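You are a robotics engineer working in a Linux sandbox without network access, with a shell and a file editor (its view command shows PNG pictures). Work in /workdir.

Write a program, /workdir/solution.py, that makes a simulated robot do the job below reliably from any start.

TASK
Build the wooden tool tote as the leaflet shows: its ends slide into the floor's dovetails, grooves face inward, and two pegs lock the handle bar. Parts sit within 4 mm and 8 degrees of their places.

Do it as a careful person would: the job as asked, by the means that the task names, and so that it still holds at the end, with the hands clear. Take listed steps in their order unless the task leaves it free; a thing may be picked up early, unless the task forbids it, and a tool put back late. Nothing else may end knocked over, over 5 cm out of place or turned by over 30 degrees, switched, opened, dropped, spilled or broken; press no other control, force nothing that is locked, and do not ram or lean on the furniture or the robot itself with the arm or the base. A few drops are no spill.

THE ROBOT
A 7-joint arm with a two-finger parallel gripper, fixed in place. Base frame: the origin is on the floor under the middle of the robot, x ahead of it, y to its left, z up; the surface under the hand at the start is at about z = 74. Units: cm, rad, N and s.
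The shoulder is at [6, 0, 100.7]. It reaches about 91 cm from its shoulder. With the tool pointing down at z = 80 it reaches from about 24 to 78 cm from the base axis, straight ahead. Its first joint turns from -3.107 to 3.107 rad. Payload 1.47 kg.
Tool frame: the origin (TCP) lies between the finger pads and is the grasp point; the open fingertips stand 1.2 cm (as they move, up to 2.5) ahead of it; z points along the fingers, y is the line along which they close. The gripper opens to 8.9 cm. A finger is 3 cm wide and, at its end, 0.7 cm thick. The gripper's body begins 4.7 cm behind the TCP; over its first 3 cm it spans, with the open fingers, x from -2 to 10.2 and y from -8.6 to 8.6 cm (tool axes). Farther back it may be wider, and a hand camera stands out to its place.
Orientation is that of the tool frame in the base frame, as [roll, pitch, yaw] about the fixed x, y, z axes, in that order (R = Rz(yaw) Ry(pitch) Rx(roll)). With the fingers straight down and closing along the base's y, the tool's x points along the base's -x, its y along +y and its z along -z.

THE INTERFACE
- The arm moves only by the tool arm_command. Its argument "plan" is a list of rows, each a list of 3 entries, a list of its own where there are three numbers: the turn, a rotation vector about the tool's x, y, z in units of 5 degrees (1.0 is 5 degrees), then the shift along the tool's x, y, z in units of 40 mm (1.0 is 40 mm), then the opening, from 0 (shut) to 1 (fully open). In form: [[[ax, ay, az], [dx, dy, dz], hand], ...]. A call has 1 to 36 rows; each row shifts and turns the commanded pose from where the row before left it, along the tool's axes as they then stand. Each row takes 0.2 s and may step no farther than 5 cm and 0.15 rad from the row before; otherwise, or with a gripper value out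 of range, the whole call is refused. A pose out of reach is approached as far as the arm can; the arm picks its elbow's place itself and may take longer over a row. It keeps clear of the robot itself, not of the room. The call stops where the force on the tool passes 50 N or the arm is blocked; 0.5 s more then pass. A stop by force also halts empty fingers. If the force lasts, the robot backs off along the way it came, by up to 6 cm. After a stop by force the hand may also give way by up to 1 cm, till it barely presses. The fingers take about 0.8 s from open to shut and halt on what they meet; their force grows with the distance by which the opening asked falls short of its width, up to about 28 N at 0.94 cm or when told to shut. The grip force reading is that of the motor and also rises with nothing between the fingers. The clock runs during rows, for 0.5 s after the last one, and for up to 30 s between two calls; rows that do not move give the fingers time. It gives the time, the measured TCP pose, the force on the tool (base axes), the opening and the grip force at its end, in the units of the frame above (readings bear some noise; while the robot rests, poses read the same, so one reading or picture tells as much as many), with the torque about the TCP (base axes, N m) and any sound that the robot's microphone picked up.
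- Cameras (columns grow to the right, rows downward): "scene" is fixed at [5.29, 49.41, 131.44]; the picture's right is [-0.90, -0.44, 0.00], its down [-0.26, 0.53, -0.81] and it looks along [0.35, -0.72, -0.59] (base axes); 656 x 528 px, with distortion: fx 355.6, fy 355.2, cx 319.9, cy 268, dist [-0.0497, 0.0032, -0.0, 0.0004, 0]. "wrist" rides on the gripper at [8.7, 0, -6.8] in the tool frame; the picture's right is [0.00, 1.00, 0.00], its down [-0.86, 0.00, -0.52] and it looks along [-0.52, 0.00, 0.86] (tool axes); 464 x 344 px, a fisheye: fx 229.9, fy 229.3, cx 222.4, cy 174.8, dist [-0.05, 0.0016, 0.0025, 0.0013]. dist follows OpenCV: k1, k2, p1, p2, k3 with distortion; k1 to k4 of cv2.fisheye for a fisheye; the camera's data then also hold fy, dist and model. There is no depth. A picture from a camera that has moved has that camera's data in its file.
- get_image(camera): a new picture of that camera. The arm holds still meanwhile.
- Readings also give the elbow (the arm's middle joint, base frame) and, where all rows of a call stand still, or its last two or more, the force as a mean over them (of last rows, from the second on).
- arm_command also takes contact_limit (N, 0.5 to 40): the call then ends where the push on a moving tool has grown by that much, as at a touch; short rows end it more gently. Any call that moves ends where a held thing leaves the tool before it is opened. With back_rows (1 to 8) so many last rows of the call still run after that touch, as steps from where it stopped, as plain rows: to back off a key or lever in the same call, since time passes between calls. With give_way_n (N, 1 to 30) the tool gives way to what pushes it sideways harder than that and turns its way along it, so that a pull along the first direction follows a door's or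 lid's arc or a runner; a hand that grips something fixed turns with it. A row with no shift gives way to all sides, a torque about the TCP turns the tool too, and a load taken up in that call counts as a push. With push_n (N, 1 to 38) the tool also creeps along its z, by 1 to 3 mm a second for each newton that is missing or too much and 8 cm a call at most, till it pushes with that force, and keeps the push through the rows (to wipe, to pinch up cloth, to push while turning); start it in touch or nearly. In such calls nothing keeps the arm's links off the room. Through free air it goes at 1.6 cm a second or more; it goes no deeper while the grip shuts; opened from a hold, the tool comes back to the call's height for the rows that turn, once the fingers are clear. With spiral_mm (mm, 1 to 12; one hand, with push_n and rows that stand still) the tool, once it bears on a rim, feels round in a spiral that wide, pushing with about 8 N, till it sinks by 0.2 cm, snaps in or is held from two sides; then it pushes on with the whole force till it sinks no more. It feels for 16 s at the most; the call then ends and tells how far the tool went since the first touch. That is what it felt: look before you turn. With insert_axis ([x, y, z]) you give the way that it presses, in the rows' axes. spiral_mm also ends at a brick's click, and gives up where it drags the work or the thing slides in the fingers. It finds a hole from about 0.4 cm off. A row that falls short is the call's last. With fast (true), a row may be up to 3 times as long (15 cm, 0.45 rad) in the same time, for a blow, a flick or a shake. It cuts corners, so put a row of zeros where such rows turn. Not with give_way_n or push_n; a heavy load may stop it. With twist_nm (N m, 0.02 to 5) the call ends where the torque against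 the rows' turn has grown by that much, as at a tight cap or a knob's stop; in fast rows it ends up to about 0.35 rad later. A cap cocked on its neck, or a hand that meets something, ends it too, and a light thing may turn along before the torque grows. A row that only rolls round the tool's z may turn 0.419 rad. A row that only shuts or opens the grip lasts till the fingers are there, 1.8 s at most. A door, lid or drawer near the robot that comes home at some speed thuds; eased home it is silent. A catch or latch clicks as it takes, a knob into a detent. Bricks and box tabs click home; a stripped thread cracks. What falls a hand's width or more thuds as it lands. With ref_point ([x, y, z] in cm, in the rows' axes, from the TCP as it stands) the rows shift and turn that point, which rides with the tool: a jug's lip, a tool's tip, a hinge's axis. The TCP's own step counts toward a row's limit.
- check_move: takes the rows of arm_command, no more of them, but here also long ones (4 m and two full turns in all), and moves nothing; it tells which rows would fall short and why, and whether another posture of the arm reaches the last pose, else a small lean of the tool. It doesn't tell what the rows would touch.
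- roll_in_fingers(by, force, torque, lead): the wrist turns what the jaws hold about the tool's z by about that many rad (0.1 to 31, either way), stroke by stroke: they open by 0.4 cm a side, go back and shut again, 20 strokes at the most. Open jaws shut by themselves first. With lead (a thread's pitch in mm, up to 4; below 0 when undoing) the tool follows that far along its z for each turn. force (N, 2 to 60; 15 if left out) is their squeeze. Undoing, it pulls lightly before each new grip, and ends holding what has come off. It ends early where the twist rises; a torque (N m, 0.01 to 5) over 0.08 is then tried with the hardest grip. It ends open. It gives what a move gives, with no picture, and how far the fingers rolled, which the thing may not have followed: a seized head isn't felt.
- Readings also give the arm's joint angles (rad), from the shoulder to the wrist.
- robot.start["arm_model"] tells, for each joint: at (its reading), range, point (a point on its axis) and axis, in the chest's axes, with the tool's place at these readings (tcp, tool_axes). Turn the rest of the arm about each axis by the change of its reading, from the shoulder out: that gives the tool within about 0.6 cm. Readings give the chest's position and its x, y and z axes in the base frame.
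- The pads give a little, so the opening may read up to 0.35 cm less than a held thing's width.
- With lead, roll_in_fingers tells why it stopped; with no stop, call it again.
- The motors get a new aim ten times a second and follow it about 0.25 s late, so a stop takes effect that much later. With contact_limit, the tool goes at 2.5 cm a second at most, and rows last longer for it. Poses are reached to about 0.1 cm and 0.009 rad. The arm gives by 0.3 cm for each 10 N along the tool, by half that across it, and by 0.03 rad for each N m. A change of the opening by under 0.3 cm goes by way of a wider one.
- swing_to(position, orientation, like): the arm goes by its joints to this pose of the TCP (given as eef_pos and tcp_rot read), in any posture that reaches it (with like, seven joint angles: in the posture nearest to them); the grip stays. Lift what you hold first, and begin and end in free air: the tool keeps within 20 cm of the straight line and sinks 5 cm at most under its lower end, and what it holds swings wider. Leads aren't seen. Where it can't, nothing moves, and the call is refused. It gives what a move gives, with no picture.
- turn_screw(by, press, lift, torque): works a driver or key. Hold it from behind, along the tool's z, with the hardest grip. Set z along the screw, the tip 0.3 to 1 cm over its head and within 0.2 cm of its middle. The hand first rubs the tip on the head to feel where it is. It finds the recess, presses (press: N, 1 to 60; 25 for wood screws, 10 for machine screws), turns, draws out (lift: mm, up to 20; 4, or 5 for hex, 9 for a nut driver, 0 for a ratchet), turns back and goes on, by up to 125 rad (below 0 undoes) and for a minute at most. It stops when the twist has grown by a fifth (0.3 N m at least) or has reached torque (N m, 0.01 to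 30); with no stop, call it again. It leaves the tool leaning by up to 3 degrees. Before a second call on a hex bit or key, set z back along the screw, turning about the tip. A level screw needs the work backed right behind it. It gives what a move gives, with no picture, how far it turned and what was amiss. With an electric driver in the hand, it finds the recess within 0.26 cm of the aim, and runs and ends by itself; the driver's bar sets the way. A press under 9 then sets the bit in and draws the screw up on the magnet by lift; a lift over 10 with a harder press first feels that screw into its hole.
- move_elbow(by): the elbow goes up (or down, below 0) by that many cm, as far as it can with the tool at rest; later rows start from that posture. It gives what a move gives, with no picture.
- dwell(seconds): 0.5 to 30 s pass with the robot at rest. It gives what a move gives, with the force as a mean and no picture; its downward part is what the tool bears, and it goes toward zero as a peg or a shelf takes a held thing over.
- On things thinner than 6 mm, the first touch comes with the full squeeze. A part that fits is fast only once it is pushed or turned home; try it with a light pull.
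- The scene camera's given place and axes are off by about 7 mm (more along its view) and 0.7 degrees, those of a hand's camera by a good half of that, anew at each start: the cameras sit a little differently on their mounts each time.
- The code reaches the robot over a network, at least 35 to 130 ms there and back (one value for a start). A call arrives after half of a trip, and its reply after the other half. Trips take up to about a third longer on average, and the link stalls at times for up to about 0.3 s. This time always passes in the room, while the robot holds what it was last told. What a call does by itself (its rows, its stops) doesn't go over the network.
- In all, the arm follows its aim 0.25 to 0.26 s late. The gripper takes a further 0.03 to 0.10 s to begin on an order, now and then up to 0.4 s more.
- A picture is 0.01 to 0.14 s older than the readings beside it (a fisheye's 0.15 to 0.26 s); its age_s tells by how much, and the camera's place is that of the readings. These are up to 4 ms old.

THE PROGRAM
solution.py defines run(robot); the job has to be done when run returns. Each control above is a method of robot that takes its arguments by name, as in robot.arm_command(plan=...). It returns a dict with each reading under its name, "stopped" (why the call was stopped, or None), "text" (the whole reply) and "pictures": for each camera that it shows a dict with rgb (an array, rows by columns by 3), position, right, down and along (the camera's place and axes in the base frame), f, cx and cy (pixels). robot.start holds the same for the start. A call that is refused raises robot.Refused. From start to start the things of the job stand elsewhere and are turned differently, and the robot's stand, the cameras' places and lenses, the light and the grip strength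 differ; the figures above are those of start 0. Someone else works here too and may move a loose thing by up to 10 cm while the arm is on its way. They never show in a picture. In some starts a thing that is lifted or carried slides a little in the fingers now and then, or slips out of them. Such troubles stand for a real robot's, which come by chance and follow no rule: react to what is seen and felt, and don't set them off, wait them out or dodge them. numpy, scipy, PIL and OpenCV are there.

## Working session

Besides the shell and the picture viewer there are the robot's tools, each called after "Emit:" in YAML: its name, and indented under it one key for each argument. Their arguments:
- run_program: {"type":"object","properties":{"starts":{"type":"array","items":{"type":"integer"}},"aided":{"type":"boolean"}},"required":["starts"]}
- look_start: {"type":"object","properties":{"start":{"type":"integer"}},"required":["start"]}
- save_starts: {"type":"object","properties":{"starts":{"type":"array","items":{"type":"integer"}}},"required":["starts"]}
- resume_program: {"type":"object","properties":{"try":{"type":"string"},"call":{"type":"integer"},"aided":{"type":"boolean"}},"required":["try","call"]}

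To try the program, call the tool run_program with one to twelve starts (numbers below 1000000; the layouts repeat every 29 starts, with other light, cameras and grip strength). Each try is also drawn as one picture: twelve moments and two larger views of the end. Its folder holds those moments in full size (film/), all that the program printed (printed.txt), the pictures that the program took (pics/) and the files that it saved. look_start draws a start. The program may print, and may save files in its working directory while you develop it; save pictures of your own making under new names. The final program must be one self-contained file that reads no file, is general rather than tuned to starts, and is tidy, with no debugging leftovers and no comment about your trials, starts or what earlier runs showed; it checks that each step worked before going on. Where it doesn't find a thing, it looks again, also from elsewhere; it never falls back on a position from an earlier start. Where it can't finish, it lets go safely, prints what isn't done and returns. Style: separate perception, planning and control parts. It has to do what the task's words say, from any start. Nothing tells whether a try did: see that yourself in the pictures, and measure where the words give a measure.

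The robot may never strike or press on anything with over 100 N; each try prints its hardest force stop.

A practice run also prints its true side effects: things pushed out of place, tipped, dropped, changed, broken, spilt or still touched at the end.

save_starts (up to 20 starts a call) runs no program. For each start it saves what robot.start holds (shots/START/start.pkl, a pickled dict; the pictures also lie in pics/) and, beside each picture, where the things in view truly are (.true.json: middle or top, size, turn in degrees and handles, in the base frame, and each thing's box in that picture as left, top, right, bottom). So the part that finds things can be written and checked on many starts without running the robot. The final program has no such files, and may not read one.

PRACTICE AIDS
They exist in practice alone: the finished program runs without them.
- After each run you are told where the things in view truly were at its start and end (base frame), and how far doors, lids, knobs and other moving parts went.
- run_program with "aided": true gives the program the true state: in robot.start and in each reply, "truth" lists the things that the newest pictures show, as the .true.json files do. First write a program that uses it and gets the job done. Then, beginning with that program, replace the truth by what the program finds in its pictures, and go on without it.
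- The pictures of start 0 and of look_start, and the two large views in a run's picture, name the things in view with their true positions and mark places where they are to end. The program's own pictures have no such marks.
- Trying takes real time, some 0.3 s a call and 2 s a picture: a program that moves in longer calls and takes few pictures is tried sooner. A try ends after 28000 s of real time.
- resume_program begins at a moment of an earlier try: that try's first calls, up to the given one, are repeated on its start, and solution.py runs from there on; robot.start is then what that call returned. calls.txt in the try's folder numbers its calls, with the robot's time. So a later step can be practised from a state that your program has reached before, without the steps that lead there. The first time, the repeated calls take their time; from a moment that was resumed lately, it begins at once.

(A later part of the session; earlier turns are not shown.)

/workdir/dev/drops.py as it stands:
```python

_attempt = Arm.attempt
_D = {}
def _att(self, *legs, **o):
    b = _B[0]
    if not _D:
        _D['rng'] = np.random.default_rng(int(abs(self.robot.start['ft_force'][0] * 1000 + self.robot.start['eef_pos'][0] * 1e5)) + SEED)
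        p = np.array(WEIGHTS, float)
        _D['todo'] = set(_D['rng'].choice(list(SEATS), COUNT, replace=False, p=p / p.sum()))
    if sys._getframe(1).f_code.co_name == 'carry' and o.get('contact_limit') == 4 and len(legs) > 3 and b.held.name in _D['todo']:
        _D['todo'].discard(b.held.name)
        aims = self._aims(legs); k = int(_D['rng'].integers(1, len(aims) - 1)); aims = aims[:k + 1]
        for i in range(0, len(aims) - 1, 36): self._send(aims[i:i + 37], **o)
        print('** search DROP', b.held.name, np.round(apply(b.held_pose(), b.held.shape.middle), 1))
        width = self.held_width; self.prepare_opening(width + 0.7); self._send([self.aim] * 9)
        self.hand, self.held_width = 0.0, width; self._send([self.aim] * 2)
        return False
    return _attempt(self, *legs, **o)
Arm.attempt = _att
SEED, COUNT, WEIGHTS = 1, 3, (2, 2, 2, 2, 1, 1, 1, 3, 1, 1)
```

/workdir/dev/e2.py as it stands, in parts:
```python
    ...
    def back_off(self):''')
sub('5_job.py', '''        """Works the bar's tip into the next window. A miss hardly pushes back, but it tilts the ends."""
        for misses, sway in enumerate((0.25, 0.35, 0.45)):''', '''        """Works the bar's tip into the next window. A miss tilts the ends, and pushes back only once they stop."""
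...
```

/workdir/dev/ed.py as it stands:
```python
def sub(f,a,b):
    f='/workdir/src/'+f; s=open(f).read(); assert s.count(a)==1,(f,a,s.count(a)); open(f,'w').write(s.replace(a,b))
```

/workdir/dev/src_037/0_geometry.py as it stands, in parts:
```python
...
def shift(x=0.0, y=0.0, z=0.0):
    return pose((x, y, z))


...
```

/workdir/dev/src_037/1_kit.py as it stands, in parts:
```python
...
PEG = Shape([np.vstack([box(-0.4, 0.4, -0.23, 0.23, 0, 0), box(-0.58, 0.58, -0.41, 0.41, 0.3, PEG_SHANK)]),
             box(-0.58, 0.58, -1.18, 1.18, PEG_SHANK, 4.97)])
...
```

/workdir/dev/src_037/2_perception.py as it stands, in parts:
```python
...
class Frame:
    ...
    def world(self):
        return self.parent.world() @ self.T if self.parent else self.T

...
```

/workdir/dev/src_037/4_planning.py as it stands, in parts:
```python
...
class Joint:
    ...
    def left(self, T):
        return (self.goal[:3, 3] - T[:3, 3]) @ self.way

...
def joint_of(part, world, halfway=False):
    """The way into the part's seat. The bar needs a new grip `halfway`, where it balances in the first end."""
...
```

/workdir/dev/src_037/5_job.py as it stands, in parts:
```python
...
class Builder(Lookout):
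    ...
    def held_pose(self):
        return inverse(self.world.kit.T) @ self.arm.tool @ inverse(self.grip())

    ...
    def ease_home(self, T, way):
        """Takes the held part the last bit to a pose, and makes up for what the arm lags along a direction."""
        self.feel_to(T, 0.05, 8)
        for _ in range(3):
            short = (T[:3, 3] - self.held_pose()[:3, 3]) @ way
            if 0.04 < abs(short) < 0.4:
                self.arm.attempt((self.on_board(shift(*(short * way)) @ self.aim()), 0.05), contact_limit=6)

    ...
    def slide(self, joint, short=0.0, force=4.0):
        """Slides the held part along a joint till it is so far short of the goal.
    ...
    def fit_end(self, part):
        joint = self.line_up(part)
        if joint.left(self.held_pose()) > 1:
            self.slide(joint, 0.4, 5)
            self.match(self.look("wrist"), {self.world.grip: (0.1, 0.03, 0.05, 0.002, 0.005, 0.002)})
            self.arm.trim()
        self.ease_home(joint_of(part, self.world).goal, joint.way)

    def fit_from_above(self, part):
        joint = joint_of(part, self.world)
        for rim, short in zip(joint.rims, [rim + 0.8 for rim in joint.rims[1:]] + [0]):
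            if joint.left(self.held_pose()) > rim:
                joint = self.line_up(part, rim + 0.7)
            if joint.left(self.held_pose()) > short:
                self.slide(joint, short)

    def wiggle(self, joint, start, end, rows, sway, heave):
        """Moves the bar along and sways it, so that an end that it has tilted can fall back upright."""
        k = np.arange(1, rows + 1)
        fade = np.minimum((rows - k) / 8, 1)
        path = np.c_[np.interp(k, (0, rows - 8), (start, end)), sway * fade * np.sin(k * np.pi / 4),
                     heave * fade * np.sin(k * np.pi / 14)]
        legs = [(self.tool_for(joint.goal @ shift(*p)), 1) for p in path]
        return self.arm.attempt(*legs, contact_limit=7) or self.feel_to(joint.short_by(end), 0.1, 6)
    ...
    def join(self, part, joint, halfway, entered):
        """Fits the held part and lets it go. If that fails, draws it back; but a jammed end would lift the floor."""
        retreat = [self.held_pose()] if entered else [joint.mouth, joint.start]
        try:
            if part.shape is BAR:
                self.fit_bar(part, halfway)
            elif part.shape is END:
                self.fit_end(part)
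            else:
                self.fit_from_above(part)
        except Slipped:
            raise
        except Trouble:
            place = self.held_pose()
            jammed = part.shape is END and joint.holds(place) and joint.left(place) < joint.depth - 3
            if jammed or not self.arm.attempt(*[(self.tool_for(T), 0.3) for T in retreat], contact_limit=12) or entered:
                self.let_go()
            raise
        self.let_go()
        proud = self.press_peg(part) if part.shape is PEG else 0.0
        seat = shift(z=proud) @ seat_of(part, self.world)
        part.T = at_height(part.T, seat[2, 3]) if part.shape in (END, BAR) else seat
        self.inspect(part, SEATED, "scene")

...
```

```bash
cd /workdir/dev; python3 - <<'E'
from ed import sub
sub('5_job.py','''            if joint.left(self.held_pose()) > short:
                self.slide(joint, short)
''','''            if joint.left(self.held_pose()) > short:
                self.slide(joint, short)

    def fit_peg(self, part):
        """Sets a peg into its hole and uses the play there to bring it over the floor's middle line."""
        self.fit_from_above(part)
        floor, goal = self.world.floor.T, joint_of(part, self.world).goal
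        across = floor[:3, 1]
        self.ease_home(shift(*((floor[:3, 3] - goal[:3, 3]) @ across * across)) @ goal, across)
''')
sub('5_job.py','''                self.fit_end(part)
            else:''','''                self.fit_end(part)
            elif part.shape is PEG:
                self.fit_peg(part)
            else:''')
E
sed -n 171,186p ../src/4_planning.py; n=$(grep -n "second peg: it slipped" ../runs/037_start217/out.txt | cut -d: -f1); sed -n "$((n-6)),$((n+85))p" ../runs/037_start217/out.txt | grep -v "hover<look_from" | cut -c1-190
```

```text
        return Joint(goal, -line[:3, 0], rims, apply(line, (SLOT_X, 0, 0)), (1, 0, 0))
    if part.shape is PEG:
        # The play in its hole lets a peg make up for that of the bar. It drops the last bit, as the end is in the way.
        drop = np.r_[np.clip((planned - seat)[:2, 3], -0.1, 0.1), -1.55]
        rim = at_height(seat, max(seat[2, 3], planned[2, 3]) + PEG_SHANK)
        return Joint(shift(*drop) @ rim, unit(drop), (1.55,), aside=(1.6 * np.sign(seat[0, 3]), 0, 0.7))
    joint = Joint(shift(z=0.1) @ seat, DOWN, (7.1, 4.35, 1.4) if part.shape is SIDE else (5.6,))
    place = world.place_of(part)
    if part.shape is SIDE and joint.holds(place) and joint.left(place) < joint.rims[1]:
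        # Once in the grooves, a side takes the ends along; what counts then is that it clears the floor's edge.
        return Joint(planned @ shift(0, -0.05, 0.1), DOWN, joint.rims)
    return joint


def press_pose(seat):
    """Where the shut fingertips touch a peg that is home, clear of the end beside it."""
      fit#138 inspect kit[ -0.07   0.05   0.02 |   0   -0   -2] second peg [  0.04   0.03  -0.00 |  -0    0    9] s0.90 b26 floor s0.88 fit s0.87
231 610.5 pick<advance           n11 at [31.06  6.05  6.5 ] e[  0.05   0.04   0.04 |  -1   -3    0] F [-0.2 -0.5 -0. ] M [ 0.01  0.01 -0.01] w 2.48 co=5   
232 611.6 set_opening<grip       n1  at [31.05  6.04  6.5 ] e[  0.04   0.03   0.04 |  -1   -3    0] F [0.4 0.4 0.1] M [-0.02  0.04  0.01] w 1.19    
233 614.8 carry<advance          n11 at [31.03  5.98 11.26] e[  0.02  -0.03   0.05 |  -1   -3    2] F [ 0.5 -0.4  0.7] M [ 0.02 -0.01 -0.01] w 1.19 co=8   
234 628.8 carry<advance          n36 at [ 1.64  9.44 11.27] e[  0.01  -0.06   0.06 |  -1   -3   -1] F [-0.6  0.4 -1. ] M [-0.04 -0.03  0.04] w 1.19 co=4   
235 643.2 carry<advance          n36 at [-15.41   5.31  21.99] e[ -0.13   0.60  -0.06 |   0   -3    2] F [ 0.1 -0.5 -0.1] M [0.01 0.01 0.01] w 0.00 co=4 stopped in row 36: the held thing lef
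Trouble with the second peg: it slipped in the fingers.
      fit#142 take_stock kit[  0.06  -0.07   0.02 |  -0    0    2] floor s0.85 fit s0.96
** search#143 second peg True mid [-18.451   6.541   1.547] up [-0.992 -0.069  0.103] head 142 s0.84 b40  14s
** choose second peg exact  None checks 0 0.0s
** choose second peg stow  w2.4 (-20.1 6.5 4.3 f176 t-4,-6) -> (-4.4 -12.4 3.1 f225 t-0,-0) checks 1 0.5s
** choose second peg stow  w2.4 (-4.9 -12.9 3.1 f45 t0,-45) -> (27.5 6.0 5.7 f0 t-0,45) checks 1 0.7s
247 676.3 hover<approach         n27 at [-20.13   6.34   6.23] e[  0.01  -0.00  -0.05 |  -1    0   -0] F [-0.1 -0.6  0.4] M [-0.04 -0.01 -0.01] w 3.61    
      fit#145 inspect kit[ -0.01  -0.01   0.01 |  -0   -0   -0] second peg [ -3.61   6.39  -9.26 |-2046    7 2244] s0.89 b33 floor s0.85 fit s0.98
249 679.0 pick<stow              n9  at [-20.59   6.47   4.07] e[ -0.04  -0.06  -0.02 |  -3   -2   -2] F [-0.4  0.7 -0.1] M [ 0.01 -0.    0.03] w 3.61 co=5   
250 680.3 set_opening<grip       n1  at [-20.57   6.57   4.19] e[ -0.02   0.04   0.10 |   2    0    2] F [ 2.2 -1.1  3.9] M [-0.01  0.02  0.  ] w 0.01    
251 681.9 set_opening<pick       n1  at [-20.56   6.57   4.19] e[ -0.01   0.04   0.10 |  -0    1    2] F [-0.1  0.8  0.7] M [-0.04  0.02 -0.04] w 3.59    
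252 683.1 pick<stow              n3  at [-20.55   6.4    6.14] e[  0.01   0.00   0.05 |   1    0    2] F [ 0.2  0.5 -0.2] M [ 0.01 -0.01 -0.  ] w 3.59    
Trouble with the second peg: the fingers did not get hold of it.
      fit#148 take_stock kit[ -0.03   0.04   0.01 |  -0   -0    0] second peg [ -3.14   6.34  -9.34 |-2047    8 2244] s0.85 b25 floor s0.80 fit s0.96
** choose second peg exact  None checks 0 0.0s
** choose second peg stow  w2.4 (-20.1 6.5 4.3 f176 t-4,-5) -> (-4.4 -12.4 3.5 f225 t-0,-0) checks 1 0.4s
** choose second peg stow  w2.4 (-4.9 -12.9 3.1 f45 t0,-45) -> (27.5 6.0 5.7 f0 t-0,45) checks 1 0.7s
262 695.4 hover<approach         n19 at [-20.11   6.37   6.34] e[ -0.01   0.03   0.01 |   2    0    1] F [-0.2 -0.2 -0.1] M [-0.01  0.01  0.01] w 3.59    
      fit#150 inspect kit[  0.01   0.00   0.00 |  -0   -0   -1] second peg [ -3.46   6.39  -9.48 |-2056   15 2236] s0.82 b21 floor s0.83 fit s0.99
264 698.0 pick<stow              n9  at [-20.46   6.54   4.15] e[ -0.03  -0.00  -0.01 |  -0   -3   -3] F [ 0.1 -0.1  0.1] M [ 0.   -0.03 -0.02] w 3.59 co=5   
265 699.2 set_opening<grip       n1  at [-20.49   6.53   4.22] e[ -0.06  -0.01   0.06 |  -0   -1   -3] F [-1.3 -2.1  2.9] M [-0.07 -0.01  0.05] w 0.00    
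266 700.4 set_opening<pick       n1  at [-20.47   6.58   4.11] e[ -0.04   0.03  -0.05 |  -1   -1   -3] F [-0.1 -0.5 -0.6] M [ 0.01 -0.01  0.01] w 3.59    
267 701.5 pick<stow              n3  at [-20.43   6.43   6.19] e[  0.01   0.02   0.03 |  -0   -1   -3] F [ 0.7 -0.7 -0.3] M [-0.02 -0.02  0.  ] w 3.59    
Trouble with the second peg: the fingers did not get hold of it.
      fit#153 take_stock kit[ -0.03   0.02  -0.01 |  -0    0    1] second peg [ -3.37   6.38  -9.52 |-2059   10 2239] s0.80 b18 floor s0.69 fit s0.94
** choose second peg exact  None checks 0 0.0s
** choose second peg exact  None checks 0 0.0s
** choose second peg exact  None checks 0 0.0s
** choose second peg exact  None checks 0 0.0s
276 713.5 hover<approach         n12 at [-20.95   2.55   5.46] e[ -0.05  -0.10  -0.04 |  -1   -2   -0] F [ 0.1  0.8 -0.4] M [ 0.04  0.03 -0.02] w 0.02    
      fit#155 inspect kit[  0.01  -0.00   0.01 |   0    0   -0] second peg [ -3.07   6.34 -10.19 |-2066   30 2224] s0.94 b50 floor s0.95 fit s0.99
278 716.2 push<stow              n9  at [-20.64   2.73   2.81] e[  0.02   0.06   0.01 |   4    6    4] F [-0.6  0.1 -0.1] M [-0.    0.03 -0.03] w 0.02 co=3   
279 719.7 push<stow              n15 at [-18.62   6.61   2.82] e[  0.03   0.06   0.02 |  -2   -3   -3] F [ 1.1 -1.   0.5] M [-0.01 -0.08  0.04] w 0.02 co=6   
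280 720.9 back_off<push          n3  at [-19.06   5.92   2.82] e[ -0.01   0.14   0.02 |   1   -2    0] F [1.9 0.8 1.7] M [ 0.04 -0.05 -0.03] w 0.02    
281 722.7 push<stow              n6  at [-19.13   5.81   5.77] e[ -0.08   0.04  -0.03 |  -1   -2    2] F [ 0.1 -0.1 -0. ] M [-0.02 -0.04  0.03] w 0.02    
      fit#159 take_stock kit[  0.04  -0.00  -0.01 |  -0   -0    0] floor s0.90 fit s0.96
** search#160 second peg True mid [-17.513   9.03    0.58 ] up [1. 0. 0.] head -104 s0.95 b51  15s
** choose second peg exact  None checks 0 0.0s
** choose second peg exact  None checks 0 0.0s
** choose second peg exact  None checks 0 0.0s
** choose second peg exact  None checks 0 0.0s
292 756.9 hover<approach         n15 at [-18.8    6.56   5.64] e[  0.08  -0.10  -0.01 |  -3    3    6] F [-0.5 -0.1  0. ] M [-0.01  0.01 -0.01] w 0.02    
      fit#162 inspect kit[ -0.01  -0.01   0.02 |   0    0   -0] second peg [ -2.37   8.44  -9.82 |-220 -1560 -220] s0.84 b21 floor s0.95 fit s0.98
      ** refit second peg [ -0.00  -0.05  -0.01 |  -7   -0    0] s0.90 b32 0.0s
294 759.1 push<stow              n7  at [-19.02   6.77   3.63] e[ -0.07   0.03  -0.02 |  -2    2    3] F [0.2 0.5 0.3] M [-0.03  0.01  0.01] w 0.02 co=3   
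295 761.5 push<stow              n9  at [-17.76   8.83   3.83] e[ -0.13   0.01   0.18 |   1   -3   -2] F [-1.1 -2.1  4.4] M [-0.06  0.04  0.  ] w 0.02 co=6   
296 762.8 back_off<push          n3  at [-18.07   8.18   3.6 ] e[ -0.00   0.05  -0.05 |   1   -3    3] F [ 0.2 -0.4  0.4] M [ 0.03  0.01 -0.  ] w 0.02    
297 764.6 push<stow              n6  at [-18.07   8.24   6.62] e[ -0.00   0.11  -0.03 |   2   -1    3] F [0.2 0.4 0.2] M [ 0.01 -0.01 -0.  ] w 0.02    
      fit#166 take_stock kit[  0.01  -0.00  -0.00 |  -0    0    0] floor s0.82 fit s0.96
** search#167 second peg True mid [-17.075   9.817   0.58 ] up [ 1.  0. -0.] head -120 s0.92 b46  15s
** choose second peg exact  None checks 0 0.0s
** choose second peg stow  w2.4 (-18.8 10.3 3.1 f-16 t0,-0) -> (-3.0 -9.2 3.1 f270 t-0,0) checks 1 2.0s
** choose second peg stow  w2.4 (-18.8 10.3 3.1 f164 t-0,0) -> (-4.3 -12.3 3.1 f225 t0,-0) checks 1 1.2s
** choose second peg stow  w2.4 (-4.9 -12.9 3.1 f45 t0,-45) -> (27.5 6.0 5.7 f0 t-0,45) checks 1 0.7s
310 803.6 hover<approach         n30 at [-18.74  10.34   5.2 ] e[  0.07   0.01   0.06 |  -1   -1   -6] F [0.6 0.2 0.2] M [ 0.   -0.01 -0.  ] w 3.62    
      fit#169 inspect kit[ -0.02  -0.00   0.01 |  -0   -0   -1] second peg [ -1.88   9.13  -9.82 |-2067  300 2066] s0.81 b26 floor s0.70 fit s0.98
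      ** refit second peg [ -0.00   0.00   0.04 |   1    0    0] s0.96 b52 0.0s
312 806.2 pick<stow              n9  at [-18.73  10.37   3.09] e[  0.09   0.01  -0.05 |  -1   -1   -1] F [ 0.7 -0.4 -0.2] M [-0.02 -0.01  0.02] w 3.62 co=5   
313 807.4 set_opening<grip       n1  at [-18.85  10.34   3.06] e[ -0.02  -0.02  -0.08 |  -1   -1   -1] F [ 0.5 -0.1  0.1] M [ 0.01  0.02 -0.02] w 2.38    
314 810.4 carry<stow             n8  at [-18.8   10.39   5.63] e[  0.02   0.03  -0.01 |  -1   -1   -1] F [ 0.1  0.1 -0.3] M [ 0.04  0.01 -0.  ] w 2.38 co=8   
315 824.4 carry<stow             n36 at [-16.04 -11.38   8.89] e[ -0.04   0.12  -0.08 |  -1    0    1] F [-0.3 -0.1  0.4] M [-0.01 -0.01 -0.01] w 2.38 co=4   
316 831.5 carry<stow             n30 at [ -4.39 -12.2    5.53] e[ -0.10   0.09  -0.08 |  -1    0    2] F [-0.1 -1.1 -0.4] M [ 0.01 -0.02 -0.  ] w 2.38 co=4   
317 834.1 carry<stow             n10 at [ -4.36 -12.16   3.82] e[ -0.06   0.13  -0.04 |  -1    0    2] F [-0.6 -0.   0.7] M [-0.01 -0.03  0.01] w 2.38 co=4   
      fit#172 check_hold kit[  0.00   0.05  -0.01 |   0    0   -1] grip[ -0.03   0.00  -0.09 |   0    1    0] second peg [ 11.52  -9.16  -9.05 |1757  728 -1757] s0.93 b46 floor s0.94 fit s0.
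320 836.5 feel_to<stow           n6  at [ -4.36 -12.21   3.06] e[ -0.05   0.10   0.01 |  -1    0    2] F [-0.1 -0.6 -0.1] M [ 0.01  0.   -0.02] w 2.38 co=3   
321 838.3 let_go<stow            n5  at [ -4.35 -12.23   5.02] e[ -0.04   0.07  -0.03 |  -2   -1    2] F [ 0.3 -0.3  0.2] M [-0.01 -0.01 -0.03] w 3.70    
      fit#174 inspect kit[ -0.04  -0.01  -0.02 |   0   -0    0] second peg [ 11.57  -9.16  -9.82 |1765  723 -1765] s0.93 b47 floor s0.91 fit s0.97
** choose second peg exact  None checks 0 0.1s
** choose second peg stow  w2.4 (-5.0 -12.8 3.1 f45 t-0,-45) -> (27.5 6.0 5.7 f0 t0,45) checks 1 0.8s
324 847.4 hover<approach         n36 at [ -5.03 -12.84   6.08] e[ -0.06  -0.02   0.00 |   2   -3   -0] F [-0.  -0.3 -0.5] M [ 0.01  0.04 -0.02] w 3.70    
325 848.2 hover<approach         n1  at [ -5.01 -12.84   6.08] e[ -0.05  -0.02   0.00 |   1   -1    1] F [0.4 0.5 0.1] M [-0.   -0.01 -0.03] w 3.70    
      fit#176 inspect kit[ -0.00  -0.03  -0.02 |   0    0    1] second peg [ 11.46  -9.13  -9.82 | 618 -1481  619] s0.90 b42 floor s0.90 fit s0.86
327 851.3 pick<stow              n11 at [ -4.95 -12.78   3.18] e[  0.05   0.06   0.11 |   2   -2   -4] F [-0.6 -0.8 -0.2] M [ 0.   -0.03 -0.  ] w 3.70 co=5   
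```

```bash
cd /workdir; cp dev/src_037/5_job.py src/5_job.py; cd dev; python3 - <<'E'
from ed import sub
sub('5_job.py','''            if joint.left(self.held_pose()) > short:
                self.slide(joint, short)
''','''            if joint.left(self.held_pose()) > short:
                self.slide(joint, short)
        if part.shape is PEG:
            self.ease_home(joint.goal, self.world.floor.T[:3, 1])
''')
E
cd ..; diff dev/src_037/5_job.py src/5_job.py; cp -r src dev/src_038; dev/mk.sh dev/drops.py
```

```text
327a328,329
>         if part.shape is PEG:
>             self.ease_home(joint.goal, self.world.floor.T[:3, 1])
```

Emit:
run_program:
  starts: [4,20,27,11]
  aided: true

```text
start 4: the program ran to its end; ended at 1554 s after 501 calls; force stops 0; side effects: none; picture: runs/038_start4/film.png
truly, at the start (base frame, cm): tote end middle [15.9, 58.3, 82.4], turned -45.0 degrees; tote side middle [45.3, 21.2, 78.8], turned -45.0 degrees; oak peg middle [56.9, 35.7, 78.1], turned -45.0 degrees; tote end middle [11.1, 63.1, 82.4], turned 135.0 degrees; tote side middle [49.6, 25.6, 78.8], turned 135.0 degrees; oak peg middle [61.2, 31.5, 78.1], turned -45.0 degrees; tote divider middle [6.4, 67.9, 78.0], turned -45.0 degrees; tote divider middle [25.1, 71.1, 78.0], turned -45.0 degrees; tote divider middle [19.8, 76.4, 78.0], turned -45.0 degrees; oak handle bar middle [43.3, 57.5, 77.4], turned -45.0 degrees; tote floor middle [35.0, 49.1, 76.1], turned -45.0 degrees; tote board middle [35.0, 49.1, 75.8], turned -45.0 degrees
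truly, at the end (base frame, cm): tote end middle [43.0, 41.0, 83.4], turned -45.0 degrees; tote side middle [30.5, 45.2, 78.9], turned -44.0 degrees; oak peg middle [56.9, 35.7, 78.1], turned -45.0 degrees; tote end middle [19.1, 49.5, 82.8], turned 147.0 degrees; tote side middle [38.8, 53.6, 78.9], turned 134.0 degrees; oak peg middle [61.2, 31.5, 78.1], turned -45.0 degrees; tote divider middle [28.7, 55.3, 77.4], turned -142.0 degrees; tote divider middle [38.6, 45.6, 79.8], turned -45.0 degrees; tote divider middle [34.6, 49.4, 79.8], turned -45.0 degrees; oak handle bar middle [26.5, 56.5, 80.5], turned -45.0 degrees; tote floor middle [35.0, 49.2, 76.1], turned -45.0 degrees; tote board middle [35.0, 49.1, 75.8], turned -45.0 degrees; tote leaflet middle [57.7, 65.9, 87.3], turned -42.0 degrees
e fingers.
** search#132 handle bar True mid [25.209 11.699  1.   ] up [-0.  0. -1.] head -0 s0.98 b237  14s
Trouble with the handle bar: it does not go into the window.
** search#160 handle bar True mid [-0.131 11.746  2.2  ] up [-0. -0.  1.] head 0 s0.96 b276  15s
Trouble with the handle bar: it does not go into the window.
** search#188 handle bar True mid [-0.058 11.746  2.2  ] up [-0. -0. -1.] head 0 s0.98 b294  16s
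Trouble with the handle bar: it is not where it should be.
** search#227 handle bar False mid [-11.001  -0.783   5.143] up [-0.271 -0.041  0.962] head 180 s0.80 b118  14s
** search#232 handle bar False mid [-16.829  -1.253  15.284] up [-0.999 -0.037 -0.008] head 78 s0.43 b-327  26s
** search#237 handle bar False mid [ -7.974 -20.231  22.419] up [-0.769 -0.612  0.183] head 111 s0.20 b-702  38s
Trouble with the handle bar: it is not to be found.
** search#242 handle bar False mid [-11.766   0.704  12.758] up [ 0.111  0.99  -0.084] head -6 s0.23 b-205  13s
** search#247 handle bar False mid [-11.071  -0.768   5.311] up [-0.29   0.039 -0.956] head -180 s0.75 b117  27s
** search#252 handle bar False mid [-7.325 -0.815  7.524] up [-0.968 -0.246 -0.053] head 169 s0.43 b-472  38s
Trouble with the handle bar: it is not to be found.
** search#257 handle bar False mid [-12.894   0.389  14.2  ] up [ 0.118  0.99  -0.081] head -2 s0.18 b-387  13s
** search#262 handle bar False mid [-5.577 -1.218 16.091] up [-0.989 -0.144 -0.042] head 164 s0.40 b-413  25s
** search#267 handle bar False mid [-8.723 -1.894 27.986] up [-0.998  0.018  0.056] head 105 s0.31 b-760  38s
Trouble with the handle bar: it is not to be found.
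** search#272 handle bar False mid [ 5.497 12.602  1.984] up [ 0.171 -0.435  0.884] head -4 s0.33 b-222  15s
** search#277 handle bar False mid [-7.747 -0.887  7.096] up [ 0.99  -0.129 -0.049] head -159 s0.57 b-121  27s
** search#282 handle bar False mid [-8.322 -0.908  6.826] up [0.994 0.101 0.048] head -154 s0.46 b-437  41s
Trouble with the handle bar: it is not to be found.
** search#287 handle bar False mid [-16.991  -1.015  16.822] up [-0.997  0.071 -0.019] head 16 s0.30 b-184  15s
** search#292 handle bar False mid [-7.577 -0.881  7.494] up [ 0.965  0.257 -0.05 ] head -10 s0.50 b-181  27s
** search#297 handle bar False mid [-2.547 -1.321 15.628] up [ 0.863  0.501 -0.064] head -5 s0.41 b-815  41s
Trouble with the handle bar: it is not to be found.
Giving up: the handle bar is not in its place.
Not done: handle bar, first peg, second peg.

start 20: the program ran to its end; ended at 913 s after 329 calls; force stops 0; side effects: none; picture: runs/038_start20/film.png
truly, at the start (base frame, cm): tote end middle [26.5, 47.7, 82.4], turned -45.0 degrees; tote side middle [55.9, 10.6, 78.8], turned -45.0 degrees; oak peg middle [67.5, 25.1, 78.1], turned -45.0 degrees; tote end middle [21.7, 52.5, 82.4], turned 135.0 degrees; tote side middle [60.2, 15.0, 78.8], turned 135.0 degrees; oak peg middle [71.8, 20.9, 78.1], turned -45.0 degrees; tote divider middle [17.0, 57.3, 78.0], turned -45.0 degrees; tote divider middle [35.7, 60.5, 78.0], turned -45.0 degrees; tote divider middle [30.4, 65.8, 78.0], turned -45.0 degrees; oak handle bar middle [36.1, 30.3, 76.2], turned -34.0 degrees; tote floor middle [45.6, 38.5, 76.1], turned -45.0 degrees; tote board middle [45.6, 38.5, 75.8], turned -45.0 degrees
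truly, at the end (base frame, cm): tote end middle [53.7, 30.4, 83.4], turned -45.0 degrees; tote side middle [41.6, 34.7, 79.1], turned -45.0 degrees; oak peg middle [54.7, 29.6, 88.2], turned -46.0 degrees; tote end middle [37.5, 46.8, 83.4], turned 135.0 degrees; tote side middle [49.6, 42.6, 79.1], turned 135.0 degrees; oak peg middle [36.5, 47.7, 88.2], turned -45.0 degrees; tote divider middle [41.7, 42.6, 79.8], turned -45.0 degrees; tote divider middle [49.5, 34.7, 79.8], turned -45.0 degrees; tote divider middle [45.6, 38.7, 79.8], turned -45.0 degrees; oak handle bar middle [45.6, 38.6, 87.9], turned -45.0 degrees; tote floor middle [45.6, 38.6, 76.1], turned -45.0 degrees; tote board middle [45.6, 38.5, 75.8], turned -45.0 degrees; tote leaflet middle [66.5, 62.3, 87.3], turned -39.0 degrees
** search#21 handle bar True mid [  0.654 -12.311   1.   ] up [ 0. -0. -1.] head -169 s0.89 b524  33s
Trouble with the first end: it has been moved.
** search DROP first end [-10.   -0.   12.4]
** search DROP second end [-22.7  -7.   12.3]
Trouble with the second end: it slipped in the fingers.
** search#60 second end True mid [-11.415  -9.517   7.696] up [ 0.    -0.11   0.994] head -179 s0.93 b220  11s
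** search DROP first side [27.1 -1.6 13.2]
Trouble with the first side: it slipped in the fingers.
** search#77 first side True mid [27.151 -1.597  3.6  ] up [-0. -0.  1.] head -180 s0.98 b217  13s
The tote is built.

start 27: the program ran to its end; ended at 901 s after 349 calls; force stops 0; side effects: none; picture: runs/038_start27/film.png
truly, at the start (base frame, cm): tote end middle [19.4, 47.7, 82.4], turned -45.0 degrees; tote side middle [48.8, 10.6, 78.8], turned -45.0 degrees; oak peg middle [60.5, 25.1, 78.1], turned -45.0 degrees; tote end middle [14.6, 52.5, 82.4], turned 135.0 degrees; tote side middle [53.2, 15.0, 78.8], turned 135.0 degrees; oak peg middle [64.7, 20.9, 78.1], turned -45.0 degrees; tote divider middle [9.9, 57.3, 78.0], turned -45.0 degrees; tote divider middle [28.6, 60.5, 78.0], turned -45.0 degrees; tote divider middle [23.3, 65.8, 78.0], turned -45.0 degrees; oak handle bar middle [46.9, 46.9, 77.4], turned -45.0 degrees; tote floor middle [38.5, 38.5, 76.1], turned -45.0 degrees; tote board middle [38.5, 38.5, 75.8], turned -45.0 degrees
truly, at the end (base frame, cm): tote end middle [46.7, 30.4, 83.4], turned -45.0 degrees; tote side middle [34.5, 34.6, 79.1], turned -45.0 degrees; oak peg middle [47.5, 29.5, 88.2], turned -45.0 degrees; tote end middle [30.3, 46.7, 83.4], turned 135.0 degrees; tote side middle [42.5, 42.6, 79.1], turned 135.0 degrees; oak peg middle [29.4, 47.6, 88.2], turned -43.0 degrees; tote divider middle [34.6, 42.5, 79.8], turned -45.0 degrees; tote divider middle [42.3, 34.7, 79.8], turned -45.0 degrees; tote divider middle [38.4, 38.5, 79.8], turned -45.0 degrees; oak handle bar middle [38.5, 38.5, 87.9], turned -45.0 degrees; tote floor middle [38.5, 38.6, 76.1], turned -45.0 degrees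; tote board middle [38.5, 38.5, 75.8], turned -45.0 degrees; tote leaflet middle [66.0, 51.4, 87.3], turned -46.0 degrees
** search DROP first end [-7.1 -6.9 12. ]
Trouble with the first end: it does not go in.
** search#39 first end True mid [11.514 -7.568  7.952] up [-0.001  0.072  0.997] head 0 s0.93 b241  10s
** search DROP second side [ 5.9 -9.5 14.3]
Trouble with the second side: it slipped in the fingers.
** search#83 second side True mid [ 6.02  -9.398  3.6  ] up [0. 0. 1.] head -0 s0.97 b198  14s
** search DROP second divider [-16.    7.   12.2]
Trouble with the second divider: it slipped in the fingers.
** search#115 second divider True mid [-16.054   7.      2.835] up [-0.  0. -1.] head 179 s0.98 b148  10s
Trouble with the second peg: the fingers did not get hold of it.
The tote is built.

start 11: the program ran to its end; ended at 967 s after 354 calls; force stops 0; side effects: none; picture: runs/038_start11/film.png
truly, at the start (base frame, cm): tote end middle [8.8, 51.3, 82.4], turned -45.0 degrees; tote side middle [38.2, 14.1, 78.8], turned -45.0 degrees; oak peg middle [49.9, 28.6, 78.1], turned -45.0 degrees; tote end middle [4.0, 56.1, 82.4], turned 135.0 degrees; tote side middle [42.6, 18.5, 78.8], turned 135.0 degrees; oak peg middle [54.1, 24.4, 78.1], turned -45.0 degrees; tote divider middle [-0.7, 60.8, 78.0], turned -45.0 degrees; tote divider middle [18.0, 64.0, 78.0], turned -45.0 degrees; tote divider middle [12.7, 69.3, 78.0], turned -45.0 degrees; oak handle bar middle [36.3, 50.4, 77.4], turned -45.0 degrees; tote floor middle [27.9, 42.1, 76.1], turned -45.0 degrees; tote board middle [27.9, 42.1, 75.8], turned -45.0 degrees
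truly, at the end (base frame, cm): tote end middle [36.1, 34.0, 83.4], turned -45.0 degrees; tote side middle [23.9, 38.2, 79.1], turned -45.0 degrees; oak peg middle [37.1, 33.1, 88.2], turned -45.0 degrees; tote end middle [19.8, 50.3, 83.4], turned 135.0 degrees; tote side middle [31.9, 46.2, 79.1], turned 135.0 degrees; oak peg middle [18.9, 51.3, 88.2], turned -43.0 degrees; tote divider middle [24.0, 46.0, 79.8], turned -45.0 degrees; tote divider middle [31.8, 38.3, 79.8], turned -45.0 degrees; tote divider middle [27.9, 42.1, 79.8], turned -45.0 degrees; oak handle bar middle [27.9, 42.2, 87.9], turned -45.0 degrees; tote floor middle [28.0, 42.1, 76.1], turned -45.0 degrees; tote board middle [27.9, 42.1, 75.8], turned -45.0 degrees; tote leaflet middle [50.3, 60.3, 87.3], turned -49.0 degrees
** search DROP second end [-12.8  -9.5  11.2]
Trouble with the second end: it does not go in.
** search#52 second end True mid [-20.021  -6.826   7.251] up [ 0. -0.  1.] head 180 s0.93 b212  10s
** search DROP second side [ 5.8 -9.3 15.1]
Trouble with the second side: it slipped in the fingers.
** search#83 second side True mid [ 5.93  -9.243  3.6  ] up [-0.  0.  1.] head -0 s0.97 b209  14s
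** search DROP second peg [21.3  9.6  7.6]
Trouble with the second peg: it slipped in the fingers.
** search#176 second peg False mid [21.39   9.478  2.864] up [0.005 0.005 1.   ] head 0 s0.57 b-10  14s
** search#181 second peg True mid [21.354  9.514  2.61 ] up [-0.013 -0.005  1.   ] head -178 s0.89 b48  28s
The tote is built.
```

```bash
cd /workdir; grep -nE "^Trouble|\*\* search|\*\* choose.*end|\*\* slide.*end" runs/038_start4/out.txt | cut -c1-170 | head -30; n=$(grep -n "DROP second end" runs/038_start4/out.txt | head -1 | cut -d: -f1); sed -n "$((n-3)),$((n+32))p" runs/038_start4/out.txt | cut -c1-215
```

```text
22:** choose first end exact  w1.2 (-20.0 -7.0 11.6 f90 t0,-0) -> (11.5 0.0 12.6 f90 t0,0) checks 1 0.5s
29:** search DROP first end [ 9.8 -8.8 11.4]
36:      ** slide first end TAKEN truth off [ 0.02  0.   -0.07] foot/top [-0.53  0.84]
41:      ** slide first end no truth off [-0.01  0.06 -0.06] foot/top [-0.1  -0.11]
50:** choose second end exact  w1.2 (-26.7 -7.0 11.6 f91 t0,-0) -> (-11.5 0.0 12.6 f90 t0,-0) checks 1 0.4s
57:** search DROP second end [-13.7  -8.8  11.3]
63:      ** slide second end TAKEN truth off [ 0.03  0.24 -0.69] foot/top [-1.2   0.21]
69:      ** slide second end TAKEN truth off [ 0.01  0.4  -0.39] foot/top [-2.02  1.45]
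73:      ** slide second end TAKEN truth off [ 0.01  0.14 -0.22] foot/top [-0.93  1.15]
77:      ** slide second end TAKEN truth off [ 0.02 -0.03 -0.43] foot/top [-1.05  0.57]
83:      ** slide second end TAKEN truth off [ 0.02  0.1  -0.18] foot/top [-0.35  0.19]
88:      ** slide second end TAKEN truth off [ 0.01  0.07 -0.13] foot/top [-0.23  0.25]
219:** search DROP handle bar [25.1 11.6  4.7]
222:Trouble with the handle bar: it slipped in the fingers.
227:** search#132 handle bar True mid [25.209 11.699  1.   ] up [-0.  0. -1.] head -0 s0.98 b237  14s
270:Trouble with the handle bar: it does not go into the window.
284:** search#160 handle bar True mid [-0.131 11.746  2.2  ] up [-0. -0.  1.] head 0 s0.96 b276  15s
322:Trouble with the handle bar: it does not go into the window.
336:** search#188 handle bar True mid [-0.058 11.746  2.2  ] up [-0. -0. -1.] head 0 s0.98 b294  16s
401:Trouble with the handle bar: it is not where it should be.
407:** search#227 handle bar False mid [-11.001  -0.783   5.143] up [-0.271 -0.041  0.962] head 180 s0.80 b118  14s
412:** search#232 handle bar False mid [-16.829  -1.253  15.284] up [-0.999 -0.037 -0.008] head 78 s0.43 b-327  26s
418:** search#237 handle bar False mid [ -7.974 -20.231  22.419] up [-0.769 -0.612  0.183] head 111 s0.20 b-702  38s
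419:Trouble with the handle bar: it is not to be found.
425:** search#242 handle bar False mid [-11.766   0.704  12.758] up [ 0.111  0.99  -0.084] head -6 s0.23 b-205  13s
431:** search#247 handle bar False mid [-11.071  -0.768   5.311] up [-0.29   0.039 -0.956] head -180 s0.75 b117  27s
437:** search#252 handle bar False mid [-7.325 -0.815  7.524] up [-0.968 -0.246 -0.053] head 169 s0.43 b-472  38s
438:Trouble with the handle bar: it is not to be found.
444:** search#257 handle bar False mid [-12.894   0.389  14.2  ] up [ 0.118  0.99  -0.081] head -2 s0.18 b-387  13s
450:** search#262 handle bar False mid [-5.577 -1.218 16.091] up [-0.989 -0.144 -0.042] head 164 s0.40 b-413  25s
 51 114.7 _att<set_opening       n1  at [-26.8   -6.97  11.64] e[ -0.02   0.04   0.03 |  -2   -2    7] F [ 0.2 -0.1 -0. ] M [0.   0.03 0.  ] w 1.20    
 52 118.1 _att<carry             n13 at [-26.81  -6.99  16.6 ] e[ -0.03   0.02  -0.01 |  -2   -0    7] F [-0.1  0.9 -0.2] M [-0.04 -0.01  0.  ] w 1.20 co=8   
 53 125.5 _att<carry             n20 at [-13.73  -8.75  15.73] e[  0.02   0.08  -0.03 |   1    1   -0] F [ 0.1 -0.7 -1.7] M [-0.02 -0.02  0.01] w 1.20 co=4   
** search DROP second end [-13.7  -8.8  11.3]
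 54 127.8 _att<carry             n8  at [-13.73  -8.74  15.72] e[  0.02   0.09  -0.04 |  -1    1   -0] F [-0.4  0.8 -0.2] M [ 0.01  0.01 -0.03] w 1.84    
 55 128.8 _att<carry             n1  at [-13.73  -8.74  15.72] e[  0.02   0.09  -0.04 |  -1    1   -0] F [-0.6  1.6 -0.7] M [-0.   -0.06 -0.  ] w 1.21    
 56 130.0 _att<back_off          n3  at [-14.49  -8.21  15.84] e[  0.01   0.01   0.08 |  -1   -4   -3] F [ 1.7 -2.1  1.5] M [-0.1  -0.14 -0.05] w 1.21    
      fit#38 check_hold kit[ -0.00   0.02  -0.00 |  -0   -0   -0] grip[ -0.06  -0.02   0.02 |  -1    1    0] second end [ -2.96  -8.29   3.33 |  -3   -6   -0] s0.56 b-37 floor s0.98 fit s0.96 LOW second end 0.56 -37
      ** refit second end [ -0.72   0.00   2.91 |  -1 -222   -0] s0.78 b33 2.7s
      ** slide second end TAKEN truth off [ 0.03  0.24 -0.69] foot/top [-1.2   0.21]
 60 137.3 _att<carry             n11 at [-14.46  -8.22  19.99] e[  0.04  -0.01  -0.08 |  -0    1    1] F [ 0.1 -0.6 -0.1] M [ 0.02 -0.01  0.04] w 1.21 co=8   
 61 141.4 _att<carry             n14 at [-11.51 -10.53  19.62] e[ -0.03   0.05  -0.15 |  -1    2    4] F [-1.   0.4 -2.1] M [0.01 0.01 0.  ] w 1.21 co=4   
 62 144.7 _att<carry             n14 at [-11.5  -10.51  16.86] e[ -0.02   0.07  -0.16 |  -3    2    4] F [-0.4  0.1 -0.5] M [-0.05  0.01 -0.01] w 1.21 co=4   
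      fit#41 check_hold kit[  0.02  -0.09  -0.01 |  -0   -0   -0] grip[ -0.78  -0.02   2.93 |  -1 -221   -0] second end [ -0.09 -10.61   1.33 |  -3    4    4] s0.63 b-6 floor s0.93 fit s0.97
      ** refit second end [ -0.69  -0.00   0.82 |   0  105   -0] s0.82 b43 2.9s
      ** slide second end TAKEN truth off [ 0.01  0.4  -0.39] foot/top [-2.02  1.45]
 65 150.4 _att<line_up           n13 at [-11.52  -9.16  16.58] e[ -0.04  -0.31   0.25 |  25    3    5] F [-0.3  0.1  0.4] M [ 0.11 -0.01 -0.  ] w 1.21 co=4 stopped in row 8: TOUCH  
      fit#44 check_hold kit[ -0.02   0.03   0.00 |  -0   -0   -0] grip[ -1.66  -0.02   3.58 |  -1 -116   -1] second end [ -0.08 -10.07   0.29 |  22    4    6] s0.77 b28 floor s0.94 fit s0.96
      ** refit second end [ -0.85   0.01   0.36 |   0  244   -0] s0.89 b64 2.5s
      ** slide second end TAKEN truth off [ 0.01  0.14 -0.22] foot/top [-0.93  1.15]
 69 156.4 _att<line_up           n23 at [-11.56  -8.04  16.4 ] e[ -0.06  -2.98   0.33 | 173    3    5] F [-0.3 -0.7  1.2] M [0.11 0.06 0.03] w 1.21 co=4 stopped in row 7: TOUCH  
      fit#47 check_hold kit[ -0.01   0.03   0.00 |  -0   -0    1] grip[ -2.53  -0.01   3.83 |   0  127   -2] second end [ -0.07  -8.54   0.11 | 165    3    5] s0.79 b35 floor s0.96 fit s0.96
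      ** refit second end [  0.06   0.01  -0.20 |   0   59   -0] s0.97 b81 2.7s
      ** slide second end TAKEN truth off [ 0.02 -0.03 -0.43] foot/top [-1.05  0.57]
 73 162.1 _att<line_up           n21 at [-11.52  -7.84  16.4 ] e[ -0.01  -3.15   0.71 | 194   -2    5] F [ 0.5 -0.5  3.3] M [-0.04  0.01  0.  ] w 1.21 co=4 stopped in row 3: TOUCH  
 74 163.3 _att<slide             n36 at [-11.47  -7.49  16.47] e[  0.04 -10.08   0.78 | 176   -2    5] F [ 0.2 -0.5  1.5] M [-0.   -0.07 -0.03] w 1.21 co=5 stopped in row 3: TOUCH  
 75 170.0 _att<feel_to           n36 at [-11.59  -6.04  16.59] e[ -0.09  -0.37   0.73 |   6    1    4] F [-0.2  0.2  2.7] M [-0.03 -0.01  0.  ] w 1.21 co=10 stopped in row 31: TOUCH  
      fit#50 check_hold kit[ -0.00   0.03   0.00 |  -0    0    0] grip[ -2.47   0.04   3.63 |  -1  186   -0] second end [ -0.04  -8.46   0.83 |  49    1    5] s0.93 b68 floor s0.98 fit s0.96
      ** refit second end [ -0.16  -0.00   0.31 |  -1   41    1] s0.97 b83 2.7s
      ** slide second end TAKEN truth off [ 0.02  0.1  -0.18] foot/top [-0.35  0.19]
 79 176.7 _att<slide             n34 at [-11.65  -4.06  16.75] e[ -0.10  -7.06   0.87 |  76   -2    5] F [ 1.3 -0.6  0.8] M [ 0.02 -0.02 -0.04] w 1.21 co=7 stopped in row 9: TOUCH  
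 80 180.8 _att<feel_to           n16 at [-11.72  -3.16  16.75] e[ -0.18   0.05   0.82 |   6   -2    3] F [-0.4 -1.4  6.8] M [-0.1  -0.06  0.01] w 1.21 co=10   
      fit#53 check_hold kit[  0.01   0.02  -0.00 |  -0    0   -0] grip[ -2.57   0.04   3.97 |  -2  228    0] second end [ -0.16  -6.52   0.94 |   6   -1    4] s0.76 b28 floor s0.94 fit s0.96
      ** refit second end [ -0.14  -0.01  -0.12 |  -1  -87    0] s0.97 b77 2.9s
      ** slide second end TAKEN truth off [ 0.01  0.07 -0.13] foot/top [-0.23  0.25]
 83 189.6 _att<slide             n24 at [-11.62   2.94  16.19] e[ -0.09   0.09   0.13 |  -7    2    0] F [-0.3  0.8  8. ] M [-0.2  -0.03 -0.01] w 1.21 co=9   
```

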